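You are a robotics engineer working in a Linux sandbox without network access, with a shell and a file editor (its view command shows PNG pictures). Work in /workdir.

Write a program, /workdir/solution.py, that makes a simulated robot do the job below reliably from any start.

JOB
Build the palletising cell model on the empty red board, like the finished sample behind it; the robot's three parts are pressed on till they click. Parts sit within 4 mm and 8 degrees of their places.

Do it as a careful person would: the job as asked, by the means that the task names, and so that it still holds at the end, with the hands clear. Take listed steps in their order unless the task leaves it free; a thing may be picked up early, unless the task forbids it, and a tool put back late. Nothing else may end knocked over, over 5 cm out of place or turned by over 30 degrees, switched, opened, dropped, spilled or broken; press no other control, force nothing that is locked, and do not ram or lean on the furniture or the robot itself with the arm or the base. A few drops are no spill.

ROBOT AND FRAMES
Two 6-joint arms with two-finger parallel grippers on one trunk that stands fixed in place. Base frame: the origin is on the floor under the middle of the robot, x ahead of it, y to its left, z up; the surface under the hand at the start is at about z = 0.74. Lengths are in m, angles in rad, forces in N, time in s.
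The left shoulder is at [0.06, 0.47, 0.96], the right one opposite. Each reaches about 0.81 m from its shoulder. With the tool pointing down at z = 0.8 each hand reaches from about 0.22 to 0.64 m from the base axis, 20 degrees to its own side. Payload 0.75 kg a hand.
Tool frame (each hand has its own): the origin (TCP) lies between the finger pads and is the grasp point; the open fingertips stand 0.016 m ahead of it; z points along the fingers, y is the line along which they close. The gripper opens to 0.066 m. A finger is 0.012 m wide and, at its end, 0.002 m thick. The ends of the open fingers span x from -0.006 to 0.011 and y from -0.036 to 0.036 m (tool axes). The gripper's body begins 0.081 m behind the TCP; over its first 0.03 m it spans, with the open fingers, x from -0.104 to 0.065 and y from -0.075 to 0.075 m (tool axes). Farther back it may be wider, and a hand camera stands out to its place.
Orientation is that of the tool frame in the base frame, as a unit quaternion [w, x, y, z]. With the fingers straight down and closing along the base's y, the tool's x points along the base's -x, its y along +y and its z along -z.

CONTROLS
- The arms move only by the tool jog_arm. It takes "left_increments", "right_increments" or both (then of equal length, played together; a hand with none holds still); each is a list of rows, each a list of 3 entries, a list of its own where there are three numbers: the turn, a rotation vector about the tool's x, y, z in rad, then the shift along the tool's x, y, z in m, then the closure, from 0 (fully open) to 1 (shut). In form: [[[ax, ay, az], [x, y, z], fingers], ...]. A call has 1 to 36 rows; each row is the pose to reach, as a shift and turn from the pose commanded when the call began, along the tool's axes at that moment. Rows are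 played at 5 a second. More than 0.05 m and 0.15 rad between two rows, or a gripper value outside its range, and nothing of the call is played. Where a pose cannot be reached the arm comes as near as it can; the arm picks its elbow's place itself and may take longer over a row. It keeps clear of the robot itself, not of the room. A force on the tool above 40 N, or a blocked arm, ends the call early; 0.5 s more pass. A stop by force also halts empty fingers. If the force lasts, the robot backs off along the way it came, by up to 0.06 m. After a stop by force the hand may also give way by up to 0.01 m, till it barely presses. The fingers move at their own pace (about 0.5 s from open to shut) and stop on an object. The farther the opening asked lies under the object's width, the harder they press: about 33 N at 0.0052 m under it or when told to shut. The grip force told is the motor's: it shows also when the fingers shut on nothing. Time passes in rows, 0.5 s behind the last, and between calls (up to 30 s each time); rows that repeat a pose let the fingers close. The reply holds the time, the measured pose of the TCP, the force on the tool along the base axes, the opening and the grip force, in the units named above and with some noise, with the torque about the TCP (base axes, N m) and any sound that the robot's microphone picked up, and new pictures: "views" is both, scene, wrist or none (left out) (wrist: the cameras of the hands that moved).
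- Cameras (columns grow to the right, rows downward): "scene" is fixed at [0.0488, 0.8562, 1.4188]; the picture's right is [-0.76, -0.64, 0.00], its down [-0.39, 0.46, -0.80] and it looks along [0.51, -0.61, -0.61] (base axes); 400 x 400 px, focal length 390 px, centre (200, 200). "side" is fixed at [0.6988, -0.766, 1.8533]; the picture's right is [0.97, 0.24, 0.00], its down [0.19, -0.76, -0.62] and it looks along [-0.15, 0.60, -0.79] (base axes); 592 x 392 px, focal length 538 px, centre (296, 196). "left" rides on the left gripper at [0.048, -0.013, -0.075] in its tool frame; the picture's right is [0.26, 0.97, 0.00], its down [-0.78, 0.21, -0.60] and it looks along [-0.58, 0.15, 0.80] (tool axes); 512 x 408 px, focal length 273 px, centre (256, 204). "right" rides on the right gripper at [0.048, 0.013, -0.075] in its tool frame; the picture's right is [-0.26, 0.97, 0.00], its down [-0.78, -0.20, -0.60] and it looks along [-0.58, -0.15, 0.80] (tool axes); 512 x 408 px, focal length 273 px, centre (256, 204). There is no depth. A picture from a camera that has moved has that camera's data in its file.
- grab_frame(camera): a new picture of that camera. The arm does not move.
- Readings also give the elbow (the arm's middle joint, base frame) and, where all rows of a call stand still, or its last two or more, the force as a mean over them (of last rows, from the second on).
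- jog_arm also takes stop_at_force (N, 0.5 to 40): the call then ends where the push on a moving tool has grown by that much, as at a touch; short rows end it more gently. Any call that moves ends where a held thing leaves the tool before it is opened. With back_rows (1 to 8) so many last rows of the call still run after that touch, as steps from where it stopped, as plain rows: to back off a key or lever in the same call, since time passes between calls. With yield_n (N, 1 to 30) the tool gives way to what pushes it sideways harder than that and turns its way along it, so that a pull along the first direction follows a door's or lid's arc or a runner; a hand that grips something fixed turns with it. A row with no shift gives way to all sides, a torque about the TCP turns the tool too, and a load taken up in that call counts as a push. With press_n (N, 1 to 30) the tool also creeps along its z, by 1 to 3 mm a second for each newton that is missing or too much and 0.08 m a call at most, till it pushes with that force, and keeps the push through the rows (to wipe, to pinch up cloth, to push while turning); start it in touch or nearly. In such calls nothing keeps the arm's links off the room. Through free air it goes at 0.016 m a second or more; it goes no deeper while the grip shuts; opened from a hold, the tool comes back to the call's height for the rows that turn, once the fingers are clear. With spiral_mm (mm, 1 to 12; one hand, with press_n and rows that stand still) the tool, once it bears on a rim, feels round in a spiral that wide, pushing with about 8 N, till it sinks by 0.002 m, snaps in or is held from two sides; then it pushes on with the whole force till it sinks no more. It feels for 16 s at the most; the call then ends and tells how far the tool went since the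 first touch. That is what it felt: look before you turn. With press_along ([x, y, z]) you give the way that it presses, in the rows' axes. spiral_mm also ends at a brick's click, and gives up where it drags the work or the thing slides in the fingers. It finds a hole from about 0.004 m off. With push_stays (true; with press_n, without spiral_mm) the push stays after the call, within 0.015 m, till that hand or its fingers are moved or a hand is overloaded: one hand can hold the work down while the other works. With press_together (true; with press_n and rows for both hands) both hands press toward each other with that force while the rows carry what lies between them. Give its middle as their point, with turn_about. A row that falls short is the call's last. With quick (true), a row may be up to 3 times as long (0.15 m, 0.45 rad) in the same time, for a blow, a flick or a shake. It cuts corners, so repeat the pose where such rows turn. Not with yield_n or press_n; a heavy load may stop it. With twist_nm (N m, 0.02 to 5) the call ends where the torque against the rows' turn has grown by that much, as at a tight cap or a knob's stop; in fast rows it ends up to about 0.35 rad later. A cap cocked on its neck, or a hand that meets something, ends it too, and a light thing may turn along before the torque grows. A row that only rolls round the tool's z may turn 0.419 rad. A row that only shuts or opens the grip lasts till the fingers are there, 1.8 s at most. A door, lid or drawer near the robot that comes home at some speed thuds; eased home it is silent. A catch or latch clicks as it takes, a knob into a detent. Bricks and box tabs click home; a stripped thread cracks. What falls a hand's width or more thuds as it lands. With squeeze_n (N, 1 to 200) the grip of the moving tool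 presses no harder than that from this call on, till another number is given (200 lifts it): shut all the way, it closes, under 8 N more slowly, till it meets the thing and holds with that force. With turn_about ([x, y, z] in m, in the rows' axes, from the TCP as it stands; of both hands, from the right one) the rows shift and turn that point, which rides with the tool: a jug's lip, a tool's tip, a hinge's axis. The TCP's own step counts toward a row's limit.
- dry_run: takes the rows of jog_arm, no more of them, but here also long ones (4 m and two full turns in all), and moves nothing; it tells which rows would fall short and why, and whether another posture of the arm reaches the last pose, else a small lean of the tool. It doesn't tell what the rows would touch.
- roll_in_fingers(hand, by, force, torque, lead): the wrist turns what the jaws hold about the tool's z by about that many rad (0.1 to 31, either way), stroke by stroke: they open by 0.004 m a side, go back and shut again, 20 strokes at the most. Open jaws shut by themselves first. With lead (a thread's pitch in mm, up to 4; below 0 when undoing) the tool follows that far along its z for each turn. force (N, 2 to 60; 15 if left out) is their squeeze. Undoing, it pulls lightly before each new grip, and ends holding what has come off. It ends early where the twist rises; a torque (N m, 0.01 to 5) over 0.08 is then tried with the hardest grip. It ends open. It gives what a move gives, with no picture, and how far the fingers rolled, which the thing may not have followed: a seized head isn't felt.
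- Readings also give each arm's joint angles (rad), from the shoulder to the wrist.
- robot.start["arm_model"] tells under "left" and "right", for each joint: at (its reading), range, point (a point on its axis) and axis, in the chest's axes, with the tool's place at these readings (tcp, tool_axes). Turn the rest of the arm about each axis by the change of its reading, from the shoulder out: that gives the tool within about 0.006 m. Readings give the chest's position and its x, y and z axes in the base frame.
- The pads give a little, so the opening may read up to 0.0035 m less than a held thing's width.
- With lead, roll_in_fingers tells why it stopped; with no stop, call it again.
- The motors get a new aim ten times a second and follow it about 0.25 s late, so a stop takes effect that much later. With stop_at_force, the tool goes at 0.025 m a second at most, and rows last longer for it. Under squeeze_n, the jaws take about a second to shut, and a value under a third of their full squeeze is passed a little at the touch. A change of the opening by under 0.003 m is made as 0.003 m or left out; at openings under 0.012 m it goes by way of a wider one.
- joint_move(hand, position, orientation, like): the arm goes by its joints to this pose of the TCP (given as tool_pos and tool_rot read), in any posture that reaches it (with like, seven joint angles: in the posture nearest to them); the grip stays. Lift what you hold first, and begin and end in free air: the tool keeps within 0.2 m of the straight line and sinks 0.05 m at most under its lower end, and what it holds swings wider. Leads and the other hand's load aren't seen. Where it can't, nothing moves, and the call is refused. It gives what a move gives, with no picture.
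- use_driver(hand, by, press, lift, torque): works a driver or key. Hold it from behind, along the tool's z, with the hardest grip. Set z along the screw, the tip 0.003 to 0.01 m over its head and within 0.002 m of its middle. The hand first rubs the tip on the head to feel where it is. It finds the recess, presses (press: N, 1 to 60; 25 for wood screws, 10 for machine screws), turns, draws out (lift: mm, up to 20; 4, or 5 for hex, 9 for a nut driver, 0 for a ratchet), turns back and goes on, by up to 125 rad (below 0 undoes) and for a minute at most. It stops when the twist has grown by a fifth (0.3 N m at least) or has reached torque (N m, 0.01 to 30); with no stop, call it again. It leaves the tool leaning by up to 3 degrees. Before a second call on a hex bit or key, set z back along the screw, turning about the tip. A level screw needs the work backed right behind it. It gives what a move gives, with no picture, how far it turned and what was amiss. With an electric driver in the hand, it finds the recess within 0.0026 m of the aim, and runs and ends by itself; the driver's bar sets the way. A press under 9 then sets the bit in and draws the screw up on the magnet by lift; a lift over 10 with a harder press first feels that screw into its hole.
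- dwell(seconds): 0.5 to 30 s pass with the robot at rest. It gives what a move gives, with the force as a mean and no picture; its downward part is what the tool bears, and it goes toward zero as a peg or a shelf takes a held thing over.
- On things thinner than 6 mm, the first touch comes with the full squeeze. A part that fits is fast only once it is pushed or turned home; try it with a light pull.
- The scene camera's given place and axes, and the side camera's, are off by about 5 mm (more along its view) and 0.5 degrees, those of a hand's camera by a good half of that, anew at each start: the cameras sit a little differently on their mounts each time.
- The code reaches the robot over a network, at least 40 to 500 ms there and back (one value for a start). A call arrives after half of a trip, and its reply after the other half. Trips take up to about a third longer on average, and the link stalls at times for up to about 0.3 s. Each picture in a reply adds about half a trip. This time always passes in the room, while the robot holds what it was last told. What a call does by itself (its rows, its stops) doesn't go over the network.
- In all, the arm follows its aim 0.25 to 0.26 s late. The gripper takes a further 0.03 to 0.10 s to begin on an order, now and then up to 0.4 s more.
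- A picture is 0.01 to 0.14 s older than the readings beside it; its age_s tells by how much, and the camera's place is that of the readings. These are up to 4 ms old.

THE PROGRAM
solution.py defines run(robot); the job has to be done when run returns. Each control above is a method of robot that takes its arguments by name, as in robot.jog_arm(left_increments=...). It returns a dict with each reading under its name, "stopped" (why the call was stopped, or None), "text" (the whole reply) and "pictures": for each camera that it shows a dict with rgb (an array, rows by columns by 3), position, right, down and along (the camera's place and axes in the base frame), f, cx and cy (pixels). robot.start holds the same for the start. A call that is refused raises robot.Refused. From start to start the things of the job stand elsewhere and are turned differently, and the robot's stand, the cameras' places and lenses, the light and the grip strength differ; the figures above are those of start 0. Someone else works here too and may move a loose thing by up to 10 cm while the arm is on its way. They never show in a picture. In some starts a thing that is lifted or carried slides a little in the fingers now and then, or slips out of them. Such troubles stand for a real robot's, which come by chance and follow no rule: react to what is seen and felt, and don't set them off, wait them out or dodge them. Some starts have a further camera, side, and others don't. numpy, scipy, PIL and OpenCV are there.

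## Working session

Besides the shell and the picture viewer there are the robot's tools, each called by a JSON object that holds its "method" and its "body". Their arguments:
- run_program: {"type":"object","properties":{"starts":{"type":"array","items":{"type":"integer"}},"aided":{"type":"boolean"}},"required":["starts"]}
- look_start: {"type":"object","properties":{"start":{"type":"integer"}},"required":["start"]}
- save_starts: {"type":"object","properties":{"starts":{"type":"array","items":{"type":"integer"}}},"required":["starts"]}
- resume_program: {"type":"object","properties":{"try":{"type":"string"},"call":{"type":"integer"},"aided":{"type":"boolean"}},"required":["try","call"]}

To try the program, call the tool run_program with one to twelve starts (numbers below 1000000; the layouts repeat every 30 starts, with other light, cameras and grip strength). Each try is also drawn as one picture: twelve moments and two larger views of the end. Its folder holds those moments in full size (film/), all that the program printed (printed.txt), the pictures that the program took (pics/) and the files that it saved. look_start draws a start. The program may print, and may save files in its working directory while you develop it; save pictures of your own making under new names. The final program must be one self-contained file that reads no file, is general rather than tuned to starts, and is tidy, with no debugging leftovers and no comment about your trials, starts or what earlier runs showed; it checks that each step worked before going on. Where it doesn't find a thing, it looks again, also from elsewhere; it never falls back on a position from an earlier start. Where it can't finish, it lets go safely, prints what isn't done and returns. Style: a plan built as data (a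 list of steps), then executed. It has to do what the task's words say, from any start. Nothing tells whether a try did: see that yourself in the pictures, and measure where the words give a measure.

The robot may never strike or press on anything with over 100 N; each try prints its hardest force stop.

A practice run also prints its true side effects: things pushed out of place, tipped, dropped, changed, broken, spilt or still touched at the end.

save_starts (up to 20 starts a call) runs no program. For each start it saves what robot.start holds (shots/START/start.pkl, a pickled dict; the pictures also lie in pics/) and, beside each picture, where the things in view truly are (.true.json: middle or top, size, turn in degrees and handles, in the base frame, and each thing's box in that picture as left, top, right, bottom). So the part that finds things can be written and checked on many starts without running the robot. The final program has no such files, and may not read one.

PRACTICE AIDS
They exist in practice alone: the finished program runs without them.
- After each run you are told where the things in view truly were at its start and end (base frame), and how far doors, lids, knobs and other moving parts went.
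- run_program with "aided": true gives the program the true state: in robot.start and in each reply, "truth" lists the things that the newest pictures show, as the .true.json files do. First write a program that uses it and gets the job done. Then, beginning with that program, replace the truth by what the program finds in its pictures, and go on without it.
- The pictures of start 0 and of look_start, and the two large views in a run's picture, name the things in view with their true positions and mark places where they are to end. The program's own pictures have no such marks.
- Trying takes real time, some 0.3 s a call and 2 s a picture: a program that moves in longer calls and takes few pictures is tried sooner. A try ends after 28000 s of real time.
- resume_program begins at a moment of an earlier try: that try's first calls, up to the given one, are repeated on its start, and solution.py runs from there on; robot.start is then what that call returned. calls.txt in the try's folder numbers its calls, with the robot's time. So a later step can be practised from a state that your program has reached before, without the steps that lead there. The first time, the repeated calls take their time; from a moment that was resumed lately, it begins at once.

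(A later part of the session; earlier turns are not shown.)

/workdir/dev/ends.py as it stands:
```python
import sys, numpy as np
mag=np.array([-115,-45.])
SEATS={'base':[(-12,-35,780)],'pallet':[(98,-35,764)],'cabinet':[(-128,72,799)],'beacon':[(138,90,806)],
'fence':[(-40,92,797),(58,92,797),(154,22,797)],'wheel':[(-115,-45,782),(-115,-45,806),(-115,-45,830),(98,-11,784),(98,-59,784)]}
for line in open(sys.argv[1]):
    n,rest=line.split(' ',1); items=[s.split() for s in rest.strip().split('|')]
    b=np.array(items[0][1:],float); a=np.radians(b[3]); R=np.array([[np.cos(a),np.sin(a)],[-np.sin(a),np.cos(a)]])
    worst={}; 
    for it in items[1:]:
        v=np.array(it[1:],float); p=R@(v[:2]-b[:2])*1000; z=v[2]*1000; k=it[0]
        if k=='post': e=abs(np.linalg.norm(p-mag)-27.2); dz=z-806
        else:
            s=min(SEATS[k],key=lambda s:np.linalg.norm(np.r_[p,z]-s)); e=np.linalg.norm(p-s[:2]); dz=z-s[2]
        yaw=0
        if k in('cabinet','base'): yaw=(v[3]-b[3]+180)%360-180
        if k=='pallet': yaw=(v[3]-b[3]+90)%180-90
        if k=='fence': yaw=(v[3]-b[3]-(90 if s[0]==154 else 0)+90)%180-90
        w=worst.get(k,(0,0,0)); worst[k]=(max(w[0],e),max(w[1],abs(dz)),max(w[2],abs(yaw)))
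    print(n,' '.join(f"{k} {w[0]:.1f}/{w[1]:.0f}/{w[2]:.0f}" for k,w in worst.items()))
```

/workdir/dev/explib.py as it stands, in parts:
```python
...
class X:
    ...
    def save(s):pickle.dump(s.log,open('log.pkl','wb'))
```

View /tmp/last.png

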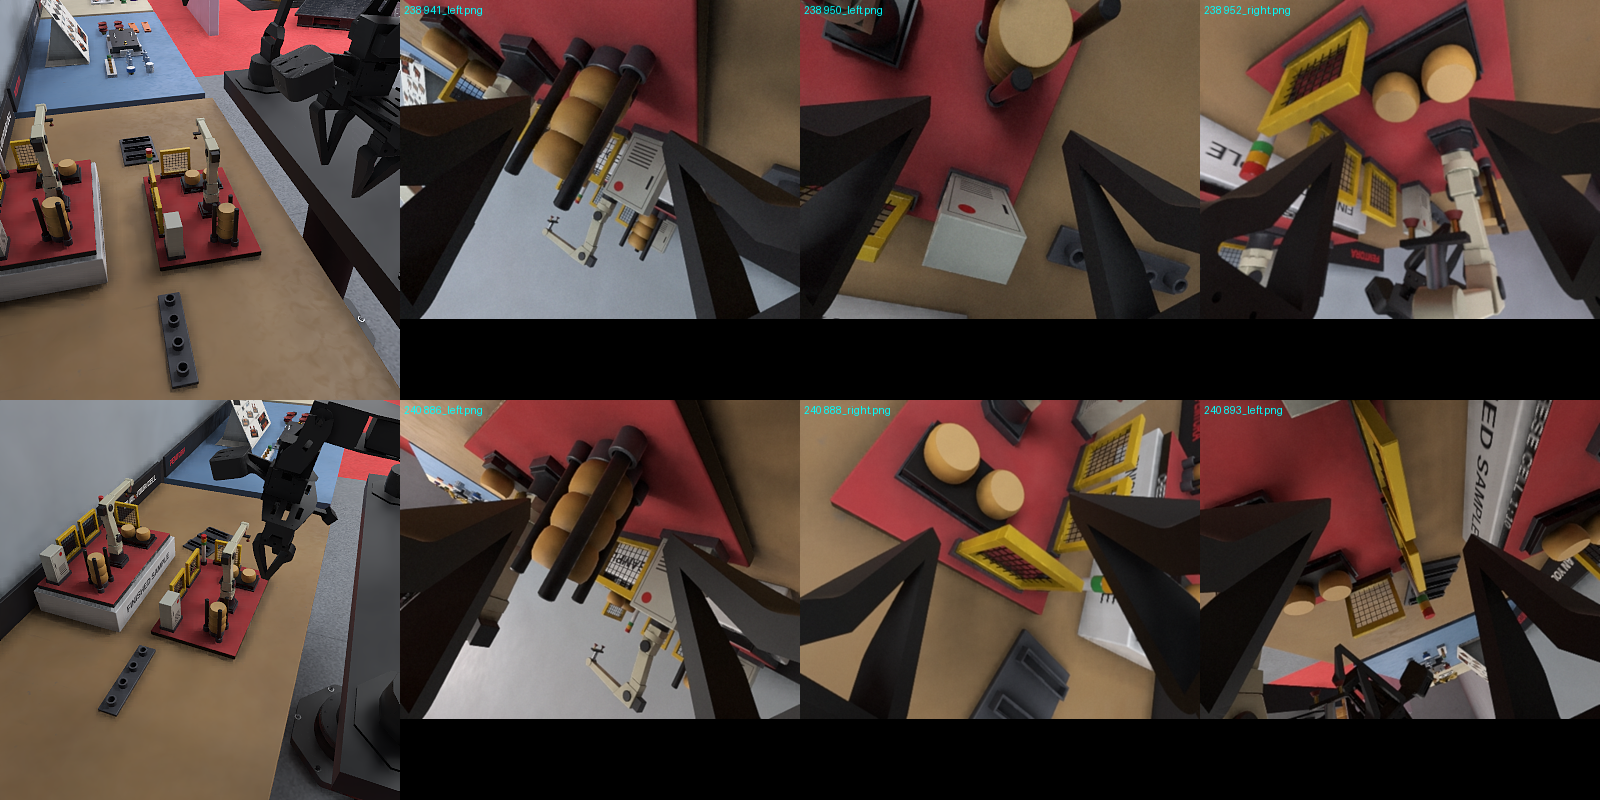

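{"method": "run_program", "body": {"starts": [242,243,244,245,246,247,248,249,250]}}

```text
start 242: the program ran to its end; ended at 2012 s after 930 calls; force stops 0; side effects: none; picture: runs/041_start242/film.png
truly, at the start (base frame, m): model board middle [0.509, 0.029, 0.755], turned -93.0 degrees; magazine post middle [0.533, 0.482, 0.798], turned -84.0 degrees; model fence middle [0.612, -0.196, 0.789], turned -1.0 degrees; magazine post middle [0.538, 0.434, 0.798], turned -84.0 degrees; model fence middle [0.61, -0.246, 0.789], turned -1.0 degrees; magazine post middle [0.543, 0.386, 0.798], turned -84.0 degrees; model fence middle [0.609, -0.296, 0.789], turned -1.0 degrees; model beacon middle [0.548, 0.338, 0.798], turned -84.0 degrees; model pallet middle [0.492, -0.218, 0.748], turned -98.0 degrees; model cabinet middle [0.329, 0.087, 0.783], turned -140.0 degrees; model wheel middle [0.57, 0.252, 0.752], turned 81.0 degrees; model wheel middle [0.493, 0.266, 0.752], turned -61.0 degrees; model wheel middle [0.674, 0.441, 0.752], turned -141.0 degrees; model wheel middle [0.342, 0.18, 0.752], turned -132.0 degrees; model wheel middle [0.369, 0.252, 0.752], turned 65.0 degrees; robot base middle [0.428, -0.309, 0.763], turned 16.0 degrees
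truly, at the end (base frame, m): model board middle [0.509, 0.029, 0.755], turned -93.0 degrees; magazine post middle [0.458, 0.171, 0.806], turned -124.0 degrees; model fence middle [0.598, -0.034, 0.797], turned 87.0 degrees; magazine post middle [0.455, 0.124, 0.806], turned 161.0 degrees; model fence middle [0.603, 0.064, 0.797], turned -93.0 degrees; magazine post middle [0.498, 0.145, 0.806], turned -64.0 degrees; model fence middle [0.522, -0.126, 0.797], turned -3.0 degrees; model beacon middle [0.591, -0.114, 0.806], turned -64.0 degrees; model pallet middle [0.469, -0.066, 0.764], turned -93.0 degrees; model cabinet middle [0.588, 0.153, 0.799], turned -93.0 degrees; model wheel middle [0.47, 0.146, 0.782], turned 79.0 degrees; model wheel middle [0.471, 0.146, 0.806], turned -118.0 degrees; model wheel middle [0.445, -0.065, 0.784], turned -130.0 degrees; model wheel middle [0.492, -0.068, 0.784], turned -79.0 degrees; model wheel middle [0.47, 0.146, 0.83], turned 63.0 degrees; robot base middle [0.475, 0.043, 0.78], turned -93.0 degrees
cabinet: the cabinet does not lie as it seemed to
The model is built.

start 243: the program ran to its end; ended at 2019 s after 913 calls; force stops 1, the hardest at 40 N; side effects: none; picture: runs/041_start243/film.png
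truly, at the start (base frame, m): model board middle [0.531, 0.019, 0.755], turned -85.0 degrees; magazine post middle [0.601, 0.408, 0.798], turned -89.0 degrees; model fence middle [0.623, -0.272, 0.789], turned 5.0 degrees; magazine post middle [0.602, 0.36, 0.798], turned -89.0 degrees; model fence middle [0.627, -0.322, 0.789], turned 5.0 degrees; magazine post middle [0.603, 0.312, 0.798], turned -89.0 degrees; model fence middle [0.631, -0.372, 0.789], turned 5.0 degrees; model beacon middle [0.604, 0.264, 0.798], turned -89.0 degrees; model pallet middle [0.49, -0.257, 0.748], turned -103.0 degrees; model cabinet middle [0.686, 0.284, 0.783], turned -158.0 degrees; model wheel middle [0.519, 0.447, 0.752], turned 93.0 degrees; model wheel middle [0.336, 0.285, 0.752], turned 5.0 degrees; model wheel middle [0.522, 0.358, 0.752], turned 113.0 degrees; model wheel middle [0.343, 0.449, 0.752], turned 175.0 degrees; model wheel middle [0.347, 0.137, 0.752], turned 77.0 degrees; robot base middle [0.343, -0.263, 0.763], turned -32.0 degrees
truly, at the end (base frame, m): model board middle [0.531, 0.02, 0.755], turned -85.0 degrees; magazine post middle [0.46, 0.152, 0.806], turned -163.0 degrees; model fence middle [0.619, 0.068, 0.797], turned 95.0 degrees; magazine post middle [0.465, 0.105, 0.806], turned -116.0 degrees; model fence middle [0.627, -0.03, 0.797], turned 95.0 degrees; magazine post middle [0.503, 0.133, 0.806], turned -114.0 degrees; model fence middle [0.566, -0.132, 0.797], turned 5.0 degrees; model beacon middle [0.633, -0.11, 0.806], turned -129.0 degrees; model pallet middle [0.505, -0.081, 0.764], turned -85.0 degrees; model cabinet middle [0.591, 0.153, 0.799], turned -85.0 degrees; model wheel middle [0.477, 0.129, 0.806], turned 41.0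 degrees; model wheel middle [0.474, 0.13, 0.83], turned 27.0 degrees; model wheel middle [0.529, -0.078, 0.784], turned -28.0 degrees; model wheel middle [0.48, -0.083, 0.784], turned -24.0 degrees; model wheel middle [0.476, 0.13, 0.782], turned 88.0 degrees; robot base middle [0.495, 0.028, 0.78], turned -85.0 degrees
cabinet: the cabinet does not lie as it seemed to
The model is built.

start 244: the program ran to its end; ended at 1816 s after 833 calls; force stops 0; side effects: none; picture: runs/041_start244/film.png
truly, at the start (base frame, m): model board middle [0.444, 0.076, 0.755], turned -15.0 degrees; magazine post middle [0.565, 0.437, 0.798], turned -90.0 degrees; model fence middle [0.601, -0.205, 0.789], turned -12.0 degrees; magazine post middle [0.565, 0.389, 0.798], turned -90.0 degrees; model fence middle [0.59, -0.254, 0.789], turned -12.0 degrees; magazine post middle [0.565, 0.341, 0.798], turned -90.0 degrees; model fence middle [0.58, -0.303, 0.789], turned -12.0 degrees; model beacon middle [0.565, 0.293, 0.798], turned -90.0 degrees; model pallet middle [0.447, -0.156, 0.748], turned 74.0 degrees; model cabinet middle [0.46, 0.33, 0.783], turned 54.0 degrees; model wheel middle [0.471, 0.434, 0.752], turned 167.0 degrees; model wheel middle [0.655, 0.396, 0.752], turned 51.0 degrees; model wheel middle [0.347, 0.414, 0.752], turned -101.0 degrees; model wheel middle [0.358, 0.527, 0.752], turned -137.0 degrees; model wheel middle [0.368, 0.296, 0.752], turned 113.0 degrees; robot base middle [0.565, -0.429, 0.763], turned -162.0 degrees
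truly, at the end (base frame, m): model board middle [0.444, 0.076, 0.755], turned -15.0 degrees; magazine post middle [0.328, 0.088, 0.806], turned 180.0 degrees; model fence middle [0.429, 0.175, 0.797], turned -15.0 degrees; magazine post middle [0.341, 0.042, 0.806], turned -136.0 degrees; model fence middle [0.523, 0.15, 0.797], turned 165.0 degrees; magazine post middle [0.295, 0.054, 0.806], turned -136.0 degrees; model fence middle [0.599, 0.058, 0.797], turned 75.0 degrees; model beacon middle [0.6, 0.128, 0.806], turned 30.0 degrees; model pallet middle [0.53, 0.017, 0.764], turned 166.0 degrees; model cabinet middle [0.338, 0.178, 0.799], turned -15.0 degrees; model wheel middle [0.535, 0.041, 0.784], turned -93.0 degrees; model wheel middle [0.523, -0.006, 0.784], turned 11.0 degrees; model wheel middle [0.321, 0.061, 0.806], turned -169.0 degrees; model wheel middle [0.32, 0.061, 0.782], turned 142.0 degrees; model wheel middle [0.321, 0.062, 0.83], turned -174.0 degrees; robot base middle [0.424, 0.045, 0.78], turned -15.0 degrees
pallet: the pallet does not lie as it seemed to
cabinet: the cabinet does not lie as it seemed to
The model is built.

start 245: the program ran to its end; ended at 2402 s after 1098 calls; force stops 0; side effects: none; picture: runs/041_start245/film.png
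truly, at the start (base frame, m): model board middle [0.503, -0.003, 0.755], turned -93.0 degrees; magazine post middle [0.588, 0.399, 0.798], turned -102.0 degrees; model fence middle [0.628, -0.237, 0.789], turned 7.0 degrees; magazine post middle [0.577, 0.352, 0.798], turned -102.0 degrees; model fence middle [0.634, -0.287, 0.789], turned 7.0 degrees; magazine post middle [0.567, 0.305, 0.798], turned -102.0 degrees; model fence middle [0.64, -0.336, 0.789], turned 7.0 degrees; model beacon middle [0.557, 0.259, 0.798], turned -102.0 degrees; model pallet middle [0.483, -0.228, 0.748], turned -92.0 degrees; model cabinet middle [0.722, 0.348, 0.783], turned 83.0 degrees; model wheel middle [0.336, 0.141, 0.752], turned 154.0 degrees; model wheel middle [0.347, 0.36, 0.752], turned -163.0 degrees; model wheel middle [0.338, 0.27, 0.752], turned -7.0 degrees; model wheel middle [0.732, 0.429, 0.752], turned 48.0 degrees; model wheel middle [0.663, 0.212, 0.752], turned 177.0 degrees; robot base middle [0.714, -0.413, 0.763], turned 107.0 degrees
truly, at the end (base frame, m): model board middle [0.503, -0.003, 0.755], turned -93.0 degrees; magazine post middle [0.453, 0.139, 0.806], turned -125.0 degrees; model fence middle [0.592, -0.066, 0.797], turned 87.0 degrees; magazine post middle [0.492, 0.113, 0.806], turned -121.0 degrees; model fence middle [0.597, 0.032, 0.797], turned 86.0 degrees; magazine post middle [0.45, 0.092, 0.806], turned -108.0 degrees; model fence middle [0.517, -0.158, 0.797], turned -3.0 degrees; model beacon middle [0.585, -0.146, 0.806], turned -139.0 degrees; model pallet middle [0.463, -0.099, 0.764], turned 87.0 degrees; model cabinet middle [0.582, 0.12, 0.799], turned -93.0 degrees; model wheel middle [0.466, 0.115, 0.782], turned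 175.0 degrees; model wheel middle [0.464, 0.114, 0.83], turned -149.0 degrees; model wheel middle [0.465, 0.116, 0.806], turned -5.0 degrees; model wheel middle [0.487, -0.1, 0.784], turned 11.0 degrees; model wheel middle [0.439, -0.098, 0.784], turned 85.0 degrees; robot base middle [0.469, 0.011, 0.78], turned -93.0 degrees
fence 1: there is no room to take the fence that way
upper arm: the arm did not get there
upper arm: the arm did not get there
The model is built.

start 246: the program ran to its end; ended at 2260 s after 929 calls; force stops 0; side effects: none; picture: runs/041_start246/film.png
truly, at the start (base frame, m): model board middle [0.491, -0.022, 0.755], turned -93.0 degrees; magazine post middle [0.607, 0.333, 0.798], turned -123.0 degrees; model fence middle [0.613, -0.25, 0.789], turned 11.0 degrees; magazine post middle [0.581, 0.293, 0.798], turned -123.0 degrees; model fence middle [0.622, -0.299, 0.789], turned 11.0 degrees; magazine post middle [0.555, 0.253, 0.798], turned -123.0 degrees; model fence middle [0.632, -0.348, 0.789], turned 11.0 degrees; model beacon middle [0.529, 0.212, 0.798], turned -123.0 degrees; model pallet middle [0.437, -0.248, 0.748], turned -98.0 degrees; model cabinet middle [0.663, -0.096, 0.783], turned 164.0 degrees; model wheel middle [0.636, 0.403, 0.752], turned 88.0 degrees; model wheel middle [0.419, 0.382, 0.752], turned -86.0 degrees; model wheel middle [0.559, 0.41, 0.752], turned -120.0 degrees; model wheel middle [0.356, 0.238, 0.752], turned -120.0 degrees; model wheel middle [0.697, 0.324, 0.752], turned -153.0 degrees; robot base middle [0.436, -0.355, 0.763], turned 135.0 degrees
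truly, at the end (base frame, m): model board middle [0.49, -0.022, 0.755], turned -93.0 degrees; magazine post middle [0.478, 0.093, 0.806], turned -107.0 degrees; model fence middle [0.58, -0.085, 0.797], turned 87.0 degrees; magazine post middle [0.436, 0.072, 0.806], turned 133.0 degrees; model fence middle [0.584, 0.013, 0.797], turned 87.0 degrees; magazine post middle [0.439, 0.119, 0.806], turned -152.0 degrees; model fence middle [0.505, -0.177, 0.797], turned -3.0 degrees; model beacon middle [0.574, -0.165, 0.806], turned -125.0 degrees; model pallet middle [0.451, -0.118, 0.764], turned -93.0 degrees; model cabinet middle [0.568, 0.102, 0.799], turned -93.0 degrees; model wheel middle [0.476, -0.118, 0.784], turned 177.0 degrees; model wheel middle [0.452, 0.095, 0.782], turned -118.0 degrees; model wheel middle [0.451, 0.095, 0.83], turned -153.0 degrees; model wheel middle [0.451, 0.094, 0.806], turned -126.0 degrees; model wheel middle [0.427, -0.116, 0.784], turned -145.0 degrees; robot base middle [0.456, -0.009, 0.78], turned -93.0 degrees
The model is built.

start 247: the program ran to its end; ended at 2084 s after 894 calls; force stops 0; side effects: none; picture: runs/041_start247/film.png
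truly, at the start (base frame, m): model board middle [0.472, -0.049, 0.755], turned -86.0 degrees; magazine post middle [0.552, 0.331, 0.798], turned -89.0 degrees; model fence middle [0.539, -0.307, 0.789], turned -2.0 degrees; magazine post middle [0.553, 0.283, 0.798], turned -89.0 degrees; model fence middle [0.537, -0.357, 0.789], turned -2.0 degrees; magazine post middle [0.554, 0.235, 0.798], turned -89.0 degrees; model fence middle [0.536, -0.407, 0.789], turned -2.0 degrees; model beacon middle [0.554, 0.187, 0.798], turned -89.0 degrees; model pallet middle [0.319, -0.315, 0.748], turned -102.0 degrees; model cabinet middle [0.634, 0.2, 0.783], turned 164.0 degrees; model wheel middle [0.472, 0.2, 0.752], turned 113.0 degrees; model wheel middle [0.434, 0.285, 0.752], turned -6.0 degrees; model wheel middle [0.456, 0.362, 0.752], turned -178.0 degrees; model wheel middle [0.444, 0.459, 0.752], turned 64.0 degrees; model wheel middle [0.332, 0.262, 0.752], turned 129.0 degrees; robot base middle [0.329, -0.496, 0.763], turned 168.0 degrees
truly, at the end (base frame, m): model board middle [0.472, -0.049, 0.755], turned -86.0 degrees; magazine post middle [0.446, 0.064, 0.806], turned -55.0 degrees; model fence middle [0.568, -0.1, 0.797], turned 94.0 degrees; magazine post middle [0.407, 0.038, 0.806], turned 168.0 degrees; model fence middle [0.505, -0.201, 0.797], turned 4.0 degrees; magazine post middle [0.403, 0.085, 0.806], turned 34.0 degrees; model fence middle [0.561, -0.002, 0.797], turned -86.0 degrees; model beacon middle [0.571, -0.18, 0.806], turned -173.0 degrees; model pallet middle [0.444, -0.149, 0.764], turned -86.0 degrees; model cabinet middle [0.534, 0.084, 0.799], turned -86.0 degrees; model wheel middle [0.421, -0.151, 0.784], turned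 148.0 degrees; model wheel middle [0.419, 0.063, 0.806], turned 0.0 degrees; model wheel middle [0.419, 0.064, 0.83], turned 124.0 degrees; model wheel middle [0.419, 0.064, 0.782], turned 2.0 degrees; model wheel middle [0.468, -0.147, 0.784], turned -145.0 degrees; robot base middle [0.436, -0.039, 0.78], turned -86.0 degrees
cabinet: the cabinet does not lie as it seemed to
The model is built.

start 248: the program ran to its end; ended at 2113 s after 867 calls; force stops 0; side effects: none; picture: runs/041_start248/film.png
truly, at the start (base frame, m): model board middle [0.436, 0.075, 0.755], turned -88.0 degrees; magazine post middle [0.574, 0.457, 0.798], turned -89.0 degrees; model fence middle [0.599, -0.216, 0.789], turned 21.0 degrees; magazine post middle [0.575, 0.409, 0.798], turned -89.0 degrees; model fence middle [0.617, -0.263, 0.789], turned 21.0 degrees; magazine post middle [0.576, 0.361, 0.798], turned -89.0 degrees; model fence middle [0.634, -0.31, 0.789], turned 21.0 degrees; model beacon middle [0.577, 0.313, 0.798], turned -89.0 degrees; model pallet middle [0.473, -0.243, 0.748], turned -118.0 degrees; model cabinet middle [0.439, 0.332, 0.783], turned 72.0 degrees; model wheel middle [0.316, 0.382, 0.752], turned 101.0 degrees; model wheel middle [0.702, 0.329, 0.752], turned 157.0 degrees; model wheel middle [0.315, 0.302, 0.752], turned -92.0 degrees; model wheel middle [0.615, 0.149, 0.752], turned 86.0 degrees; model wheel middle [0.339, 0.469, 0.752], turned 118.0 degrees; robot base middle [0.543, -0.451, 0.763], turned 27.0 degrees
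truly, at the end (base frame, m): model board middle [0.436, 0.075, 0.755], turned -88.0 degrees; magazine post middle [0.415, 0.19, 0.806], turned -132.0 degrees; model fence middle [0.53, 0.02, 0.797], turned 92.0 degrees; magazine post middle [0.373, 0.212, 0.806], turned -133.0 degrees; model fence middle [0.462, -0.078, 0.797], turned 1.0 degrees; magazine post middle [0.375, 0.165, 0.806], turned -121.0 degrees; model fence middle [0.527, 0.118, 0.797], turned 92.0 degrees; model beacon middle [0.53, -0.06, 0.806], turned 136.0 degrees; model pallet middle [0.404, -0.024, 0.764], turned 92.0 degrees; model cabinet middle [0.504, 0.205, 0.799], turned -88.0 degrees; model wheel middle [0.428, -0.025, 0.784], turned -177.0 degrees; model wheel middle [0.379, -0.024, 0.784], turned -155.0 degrees; model wheel middle [0.388, 0.189, 0.806], turned -106.0 degrees; model wheel middle [0.388, 0.189, 0.782], turned -128.0 degrees; model wheel middle [0.387, 0.19, 0.83], turned 72.0 degrees; robot base middle [0.401, 0.086, 0.78], turned -88.0 degrees
The model is built.

start 249: the program ran to its end; ended at 2148 s after 839 calls; force stops 0; side effects: none; picture: runs/041_start249/film.png
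truly, at the start (base frame, m): model board middle [0.472, 0.155, 0.755], turned -89.0 degrees; magazine post middle [0.58, 0.511, 0.798], turned -68.0 degrees; model fence middle [0.602, -0.087, 0.789], turned 4.0 degrees; magazine post middle [0.597, 0.467, 0.798], turned -68.0 degrees; model fence middle [0.605, -0.137, 0.789], turned 4.0 degrees; magazine post middle [0.615, 0.422, 0.798], turned -68.0 degrees; model fence middle [0.608, -0.187, 0.789], turned 4.0 degrees; model beacon middle [0.632, 0.377, 0.798], turned -68.0 degrees; model pallet middle [0.47, -0.101, 0.748], turned -71.0 degrees; model cabinet middle [0.389, 0.653, 0.783], turned 124.0 degrees; model wheel middle [0.391, 0.436, 0.752], turned 169.0 degrees; model wheel middle [0.513, 0.64, 0.752], turned -92.0 degrees; model wheel middle [0.308, 0.407, 0.752], turned -9.0 degrees; model wheel middle [0.478, 0.41, 0.752], turned -135.0 degrees; model wheel middle [0.419, 0.507, 0.752], turned -33.0 degrees; robot base middle [0.501, -0.192, 0.763], turned 83.0 degrees
truly, at the end (base frame, m): model board middle [0.472, 0.155, 0.755], turned -89.0 degrees; magazine post middle [0.411, 0.246, 0.806], turned -117.0 degrees; model fence middle [0.563, 0.197, 0.797], turned 91.0 degrees; magazine post middle [0.452, 0.27, 0.806], turned -148.0 degrees; model fence middle [0.565, 0.099, 0.797], turned 91.0 degrees; magazine post middle [0.411, 0.293, 0.806], turned -134.0 degrees; model fence middle [0.497, 0.002, 0.797], turned 1.0 degrees; model beacon middle [0.565, 0.019, 0.806], turned -164.0 degrees; model pallet middle [0.439, 0.056, 0.764], turned -89.0 degrees; model cabinet middle [0.541, 0.285, 0.799], turned -89.0 degrees; model wheel middle [0.424, 0.27, 0.782], turned 146.0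 degrees; model wheel middle [0.424, 0.27, 0.83], turned -141.0 degrees; model wheel middle [0.462, 0.057, 0.784], turned 77.0 degrees; model wheel middle [0.415, 0.057, 0.784], turned -162.0 degrees; model wheel middle [0.424, 0.269, 0.806], turned -63.0 degrees; robot base middle [0.437, 0.167, 0.78], turned -89.0 degrees
pallet: there is nothing between the fingers
fence 2: that is out of the arm's reach
The model is built.

start 250: the program ran to its end; ended at 1777 s after 809 calls; force stops 0; side effects: none; picture: runs/041_start250/film.png
truly, at the start (base frame, m): model board middle [0.49, 0.112, 0.755], turned -88.0 degrees; magazine post middle [0.572, 0.51, 0.798], turned -99.0 degrees; model fence middle [0.674, -0.148, 0.789], turned -15.0 degrees; magazine post middle [0.565, 0.463, 0.798], turned -99.0 degrees; model fence middle [0.661, -0.196, 0.789], turned -15.0 degrees; magazine post middle [0.557, 0.415, 0.798], turned -99.0 degrees; model fence middle [0.649, -0.245, 0.789], turned -15.0 degrees; model beacon middle [0.549, 0.368, 0.798], turned -99.0 degrees; model pallet middle [0.451, -0.146, 0.748], turned -115.0 degrees; model cabinet middle [0.437, 0.403, 0.783], turned -102.0 degrees; model wheel middle [0.321, 0.303, 0.752], turned 69.0 degrees; model wheel middle [0.338, 0.436, 0.752], turned 82.0 degrees; model wheel middle [0.666, 0.27, 0.752], turned 153.0 degrees; model wheel middle [0.326, 0.199, 0.752], turned -36.0 degrees; model wheel middle [0.658, 0.396, 0.752], turned 13.0 degrees; robot base middle [0.452, -0.263, 0.763], turned 113.0 degrees
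truly, at the end (base frame, m): model board middle [0.49, 0.112, 0.755], turned -88.0 degrees; magazine post middle [0.469, 0.226, 0.806], turned -130.0 degrees; model fence middle [0.516, -0.041, 0.797], turned 1.0 degrees; magazine post middle [0.428, 0.249, 0.806], turned -133.0 degrees; model fence middle [0.584, 0.056, 0.797], turned 92.0 degrees; magazine post middle [0.429, 0.202, 0.806], turned -133.0 degrees; model fence middle [0.581, 0.155, 0.797], turned 92.0 degrees; model beacon middle [0.584, -0.024, 0.806], turned -44.0 degrees; model pallet middle [0.458, 0.013, 0.764], turned 92.0 degrees; model cabinet middle [0.558, 0.242, 0.799], turned -88.0 degrees; model wheel middle [0.442, 0.226, 0.83], turned 53.0 degrees; model wheel middle [0.433, 0.012, 0.784], turned 139.0 degrees; model wheel middle [0.441, 0.226, 0.782], turned -56.0 degrees; model wheel middle [0.442, 0.226, 0.806], turned -14.0 degrees; model wheel middle [0.482, 0.014, 0.784], turned -1.0 degrees; robot base middle [0.454, 0.123, 0.78], turned -89.0 degrees
magazine wheel 2: the wheel does not lie as it seemed to
The model is built.
```

```bash
cd /workdir && cmp solution.py dev/final_039.py && echo "solution.py = final_039"; cat > dev/ends/041.txt <<'EOF'
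242 board .509 .029 .755 -93|post .458 .171 .806 0|fence .598 -.034 .797 87|post .455 .124 .806 0|fence .603 .064 .797 -93|post .498 .145 .806 0|fence .522 -.126 .797 -3|beacon .591 -.114 .806 0|pallet .469 -.066 .764 -93|cabinet .588 .153 .799 -93|wheel .47 .146 .782 0|wheel .471 .146 .806 0|wheel .445 -.065 .784 0|wheel .492 -.068 .784 0|wheel .47 .146 .83 0|base .475 .043 .78 -93
243 board .531 .02 .755 -85|post .46 .152 .806 0|fence .619 .068 .797 95|post .465 .105 .806 0|fence .627 -.03 .797 95|post .503 .133 .806 0|fence .566 -.132 .797 5|beacon .633 -.11 .806 0|pallet .505 -.081 .764 -85|cabinet .591 .153 .799 -85|wheel .477 .129 .806 0|wheel .474 .13 .83 0|wheel .529 -.078 .784 0|wheel .48 -.083 .784 0|wheel .476 .13 .782 0|base .495 .028 .78 -85
244 board .444 .076 .755 -15|post .328 .088 .806 0|fence .429 .175 .797 -15|post .341 .042 .806 0|fence .523 .15 .797 165|post .295 .054 .806 0|fence .599 .058 .797 75|beacon .6 .128 .806 0|pallet .53 .017 .764 166|cabinet .338 .178 .799 -15|wheel .535 .041 .784 0|wheel .523 -.006 .784 0|wheel .321 .061 .806 0|wheel .32 .061 .782 0|wheel .321 .062 .83 0|base .424 .045 .78 -15
245 board .503 -.003 .755 -93|post .453 .139 .806 0|fence .592 -.066 .797 87|post .492 .113 .806 0|fence .597 .032 .797 86|post .45 .092 .806 0|fence .517 -.158 .797 -3|beacon .585 -.146 .806 0|pallet .463 -.099 .764 87|cabinet .582 .12 .799 -93|wheel .466 .115 .782 0|wheel .464 .114 .83 0|wheel .465 .116 .806 0|wheel .487 -.1 .784 0|wheel .439 -.098 .784 0|base .469 .011 .78 -93
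246 board .49 -.022 .755 -93|post .478 .093 .806 0|fence .58 -.085 .797 87|post .436 .072 .806 0|fence .584 .013 .797 87|post .439 .119 .806 0|fence .505 -.177 .797 -3|beacon .574 -.165 .806 0|pallet .451 -.118 .764 -93|cabinet .568 .102 .799 -93|wheel .476 -.118 .784 0|wheel .452 .095 .782 0|wheel .451 .095 .83 0|wheel .451 .094 .806 0|wheel .427 -.116 .784 0|base .456 -.009 .78 -93
247 board .472 -.049 .755 -86|post .446 .064 .806 0|fence .568 -.1 .797 94|post .407 .038 .806 0|fence .505 -.201 .797 4|post .403 .085 .806 0|fence .561 -.002 .797 -86|beacon .571 -.18 .806 0|pallet .444 -.149 .764 -86|cabinet .534 .084 .799 -86|wheel .421 -.151 .784 0|wheel .419 .063 .806 0|wheel .419 .064 .83 0|wheel .419 .064 .782 0|wheel .468 -.147 .784 0|base .436 -.039 .78 -86
248 board .436 .075 .755 -88|post .415 .19 .806 0|fence .53 .02 .797 92|post .373 .212 .806 0|fence .462 -.078 .797 1|post .375 .165 .806 0|fence .527 .118 .797 92|beacon .53 -.06 .806 0|pallet .404 -.024 .764 92|cabinet .504 .205 .799 -88|wheel .428 -.025 .784 0|wheel .379 -.024 .784 0|wheel .388 .189 .806 0|wheel .388 .189 .782 0|wheel .387 .19 .83 0|base .401 .086 .78 -88
249 board .472 .155 .755 -89|post .411 .246 .806 0|fence .563 .197 .797 91|post .452 .27 .806 0|fence .565 .099 .797 91|post .411 .293 .806 0|fence .497 .002 .797 1|beacon .565 .019 .806 0|pallet .439 .056 .764 -89|cabinet .541 .285 .799 -89|wheel .424 .27 .782 0|wheel .424 .27 .83 0|wheel .462 .057 .784 0|wheel .415 .057 .784 0|wheel .424 .269 .806 0|base .437 .167 .78 -89
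250 board .49 .112 .755 -88|post .469 .226 .806 0|fence .516 -.041 .797 1|post .428 .249 .806 0|fence .584 .056 .797 92|post .429 .202 .806 0|fence .581 .155 .797 92|beacon .584 -.024 .806 0|pallet .458 .013 .764 92|cabinet .558 .242 .799 -88|wheel .442 .226 .83 0|wheel .433 .012 .784 0|wheel .441 .226 .782 0|wheel .442 .226 .806 0|wheel .482 .014 .784 0|base .454 .123 .78 -89
EOF
python dev/ends.py dev/ends/041.txt
python - <<'EOF'
from PIL import Image, ImageDraw
import glob
m=Image.new('RGB',(440*3,440*3))
for i,s in enumerate(range(242,251)):
    im=Image.open(sorted(glob.glob(f'runs/041_start{s}/film/*.png'))[-1]).convert('RGB').crop((120,0,520,400)).resize((440,440),Image.LANCZOS)
    ImageDraw.Draw(im).text((4,4),str(s),fill='cyan'); m.paste(im,(i%3*440,i//3*440))
m.save('/tmp/last.png')
EOF
cat runs/039_start*/printed.txt runs/04[01]_start*/printed.txt | sed -E 's/^[^:]*: //' | sort | uniq -c | sort -rn
```

```text
solution.py = final_039
242 post 0.7/0/0 fence 0.9/0/0 beacon 0.8/0/0 pallet 1.0/0/0 cabinet 0.4/0/0 wheel 0.9/0/0 base 0.4/0/0
243 post 0.8/0/0 fence 0.7/0/0 beacon 0.5/0/0 pallet 0.5/0/0 cabinet 1.0/0/0 wheel 2.2/0/0 base 0.9/0/0
244 post 1.1/0/0 fence 0.8/0/0 beacon 1.0/0/0 pallet 0.4/0/1 cabinet 1.2/0/0 wheel 1.8/0/0 base 0.7/0/0
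245 post 0.9/0/0 fence 0.3/0/1 beacon 0.8/0/0 pallet 0.1/0/0 cabinet 1.1/0/0 wheel 2.1/0/0 base 0.4/0/0
246 post 0.5/0/0 fence 1.2/0/0 beacon 1.4/0/0 pallet 1.1/0/0 cabinet 0.6/0/0 wheel 2.5/0/0 base 0.9/0/0
247 post 0.4/0/0 fence 0.7/0/0 beacon 0.6/0/0 pallet 0.2/0/0 cabinet 0.9/0/0 wheel 1.4/0/0 base 0.5/0/0
248 post 0.9/0/0 fence 1.4/0/1 beacon 0.8/0/0 pallet 0.5/0/0 cabinet 0.7/0/0 wheel 1.8/0/0 base 0.5/0/0
249 post 0.4/0/0 fence 0.7/0/0 beacon 0.7/0/0 pallet 0.5/0/0 cabinet 1.1/0/0 wheel 1.3/0/0 base 0.6/0/0
250 post 0.9/0/0 fence 1.4/0/1 beacon 1.4/0/0 pallet 0.5/0/0 cabinet 0.7/0/0 wheel 1.5/0/0 base 0.6/0/1
     29 The model is built.
     15 the cabinet does not lie as it seemed to
      6 the wheel does not lie as it seemed to
      2 there is nothing between the fingers
      2 the arm did not get there
      1 there is no room to take the fence that way
      1 the upper arm does not lie as it seemed to
      1 the pallet does not lie as it seemed to
      1 the fence does not lie in the fingers as it seemed to
      1 the base does not lie as it seemed to
      1 that is out of the arm's reach
      1 fence 3
```

View /tmp/last.png

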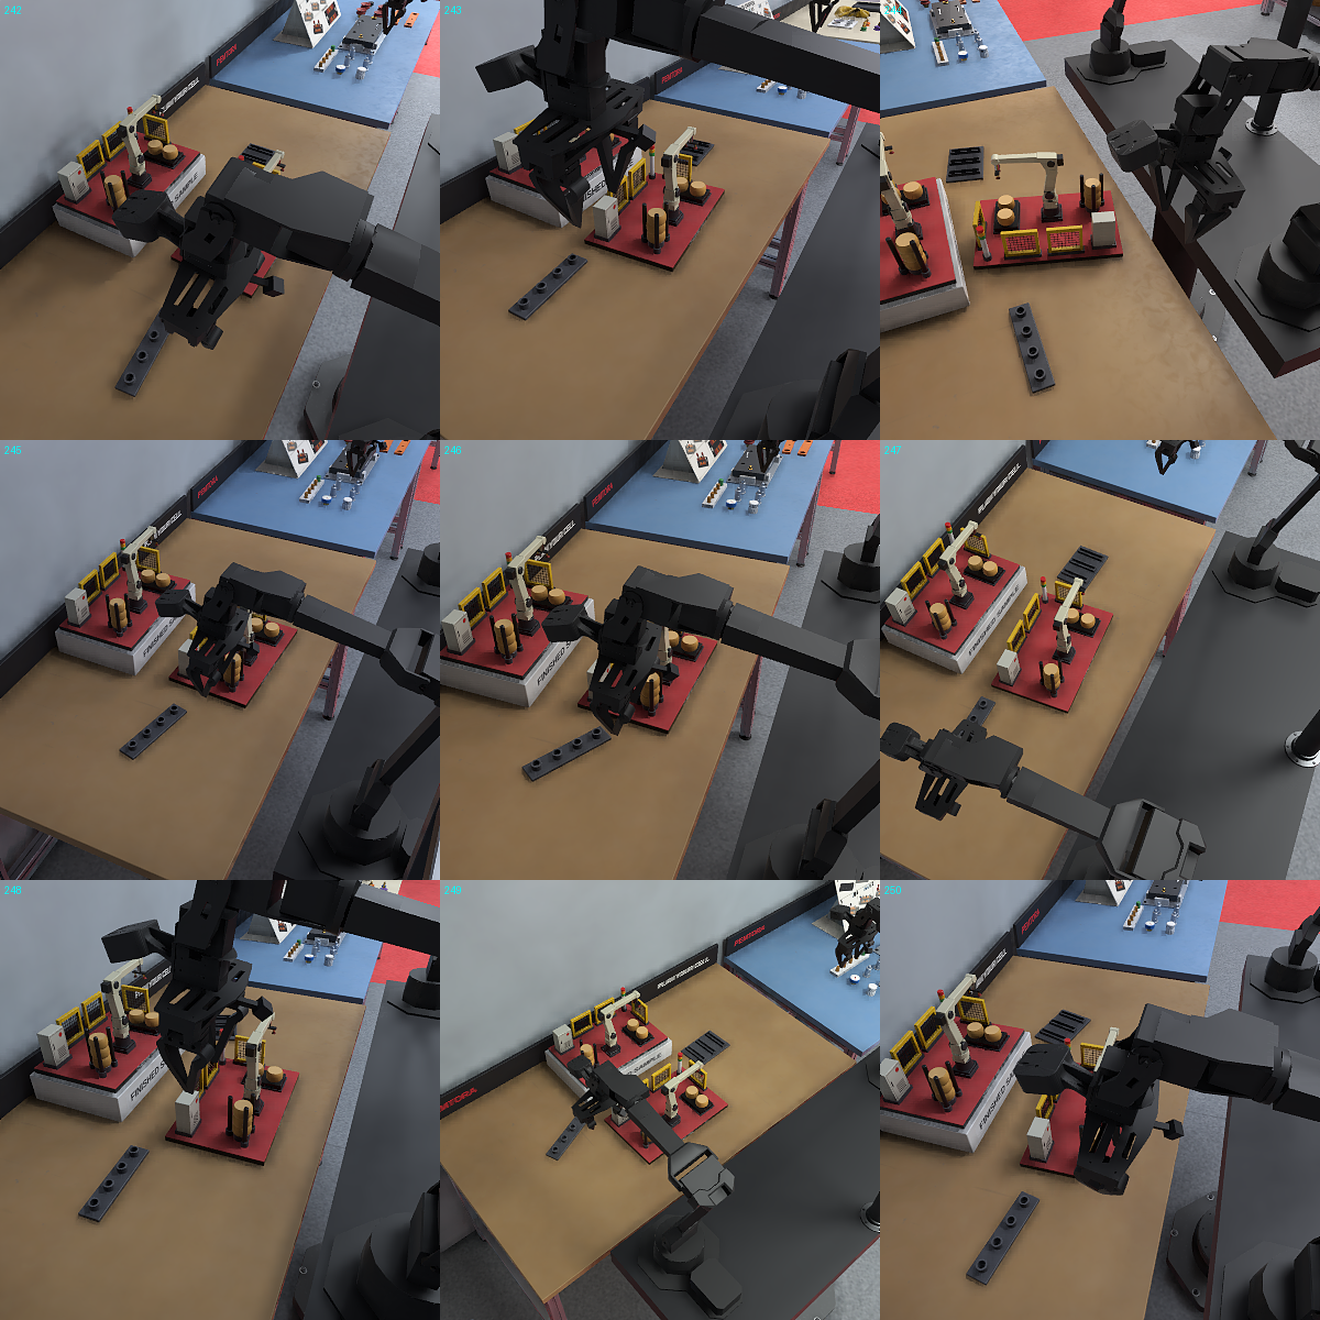

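```bash
cd /workdir; python - <<'EOF'
from PIL import Image, ImageDraw
import glob,os
W,H=330,263
m=Image.new('RGB',(W*5,H*4))
for r,s in enumerate((242,245,246,250)):
    fs=sorted(glob.glob(f'runs/041_start{s}/pics/*.png'),key=lambda f:int(os.path.basename(f).split('_')[0]))[-5:]
    for c,f in enumerate(fs):
        im=Image.open(f).convert('RGB').resize((W,H),Image.LANCZOS); ImageDraw.Draw(im).text((4,4),f'{s} {os.path.basename(f)}',fill='cyan'); m.paste(im,(c*W,r*H))
m.save('/tmp/last.png')
EOF
grep -n "as it seemed to" solution.py; grep -n -B8 "does not lie as it seemed" solution.py | head -30
```

```text
2347:            raise Trouble(f"the {thing.kind.name} does not lie as it seemed to")
2579:            raise Trouble(f"the {thing.kind.name} does not lie in the fingers as it seemed to")
2339-        self.take_bearings(view, carrier or thing)
2340-        if carrier and world.sight(carrier, view, True) is False:
2341-            self.relocate(carrier, view)
2342-        seen = world.sight(thing, view, True)
2343-        if seen is False and not thing.parent:
2344-            seen = self.relocate(thing, view)
2345-        thing.turn_right_way()
2346-        if norm(middle - thing.middle) > 0.025 or norm(twist_between(before, thing.pose)[:3]) > 35 * DEG:
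2347:            raise Trouble(f"the {thing.kind.name} does not lie as it seemed to")
```

View /tmp/last.png

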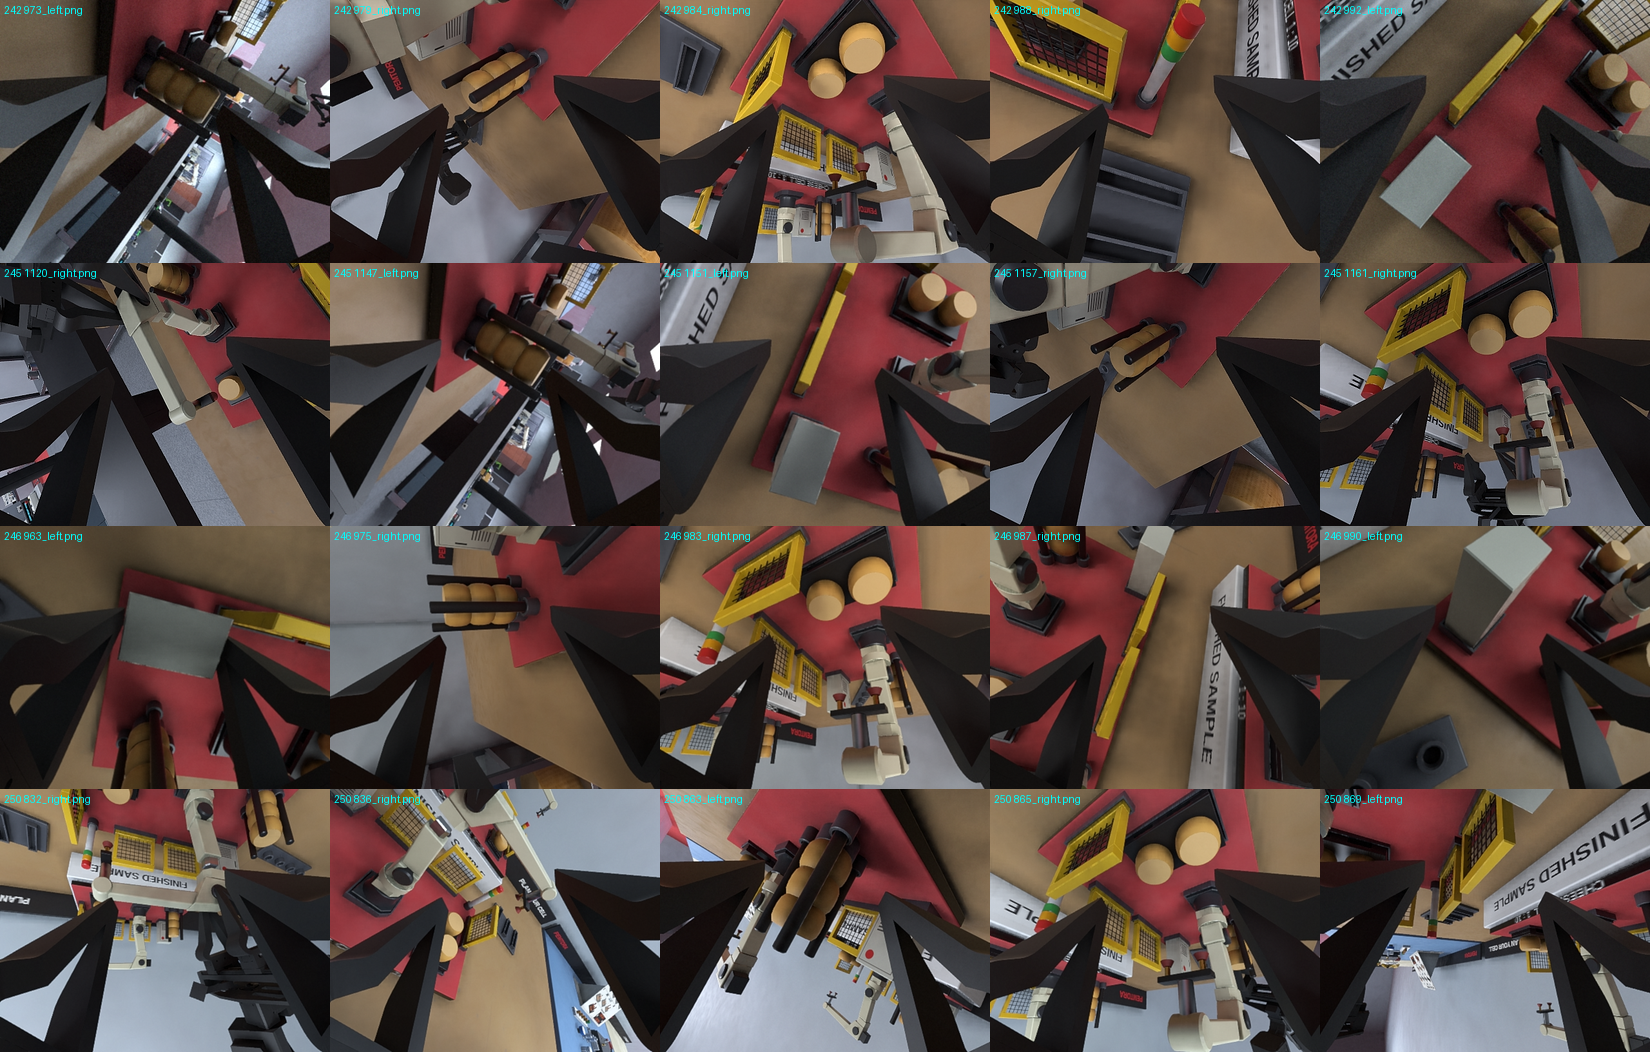

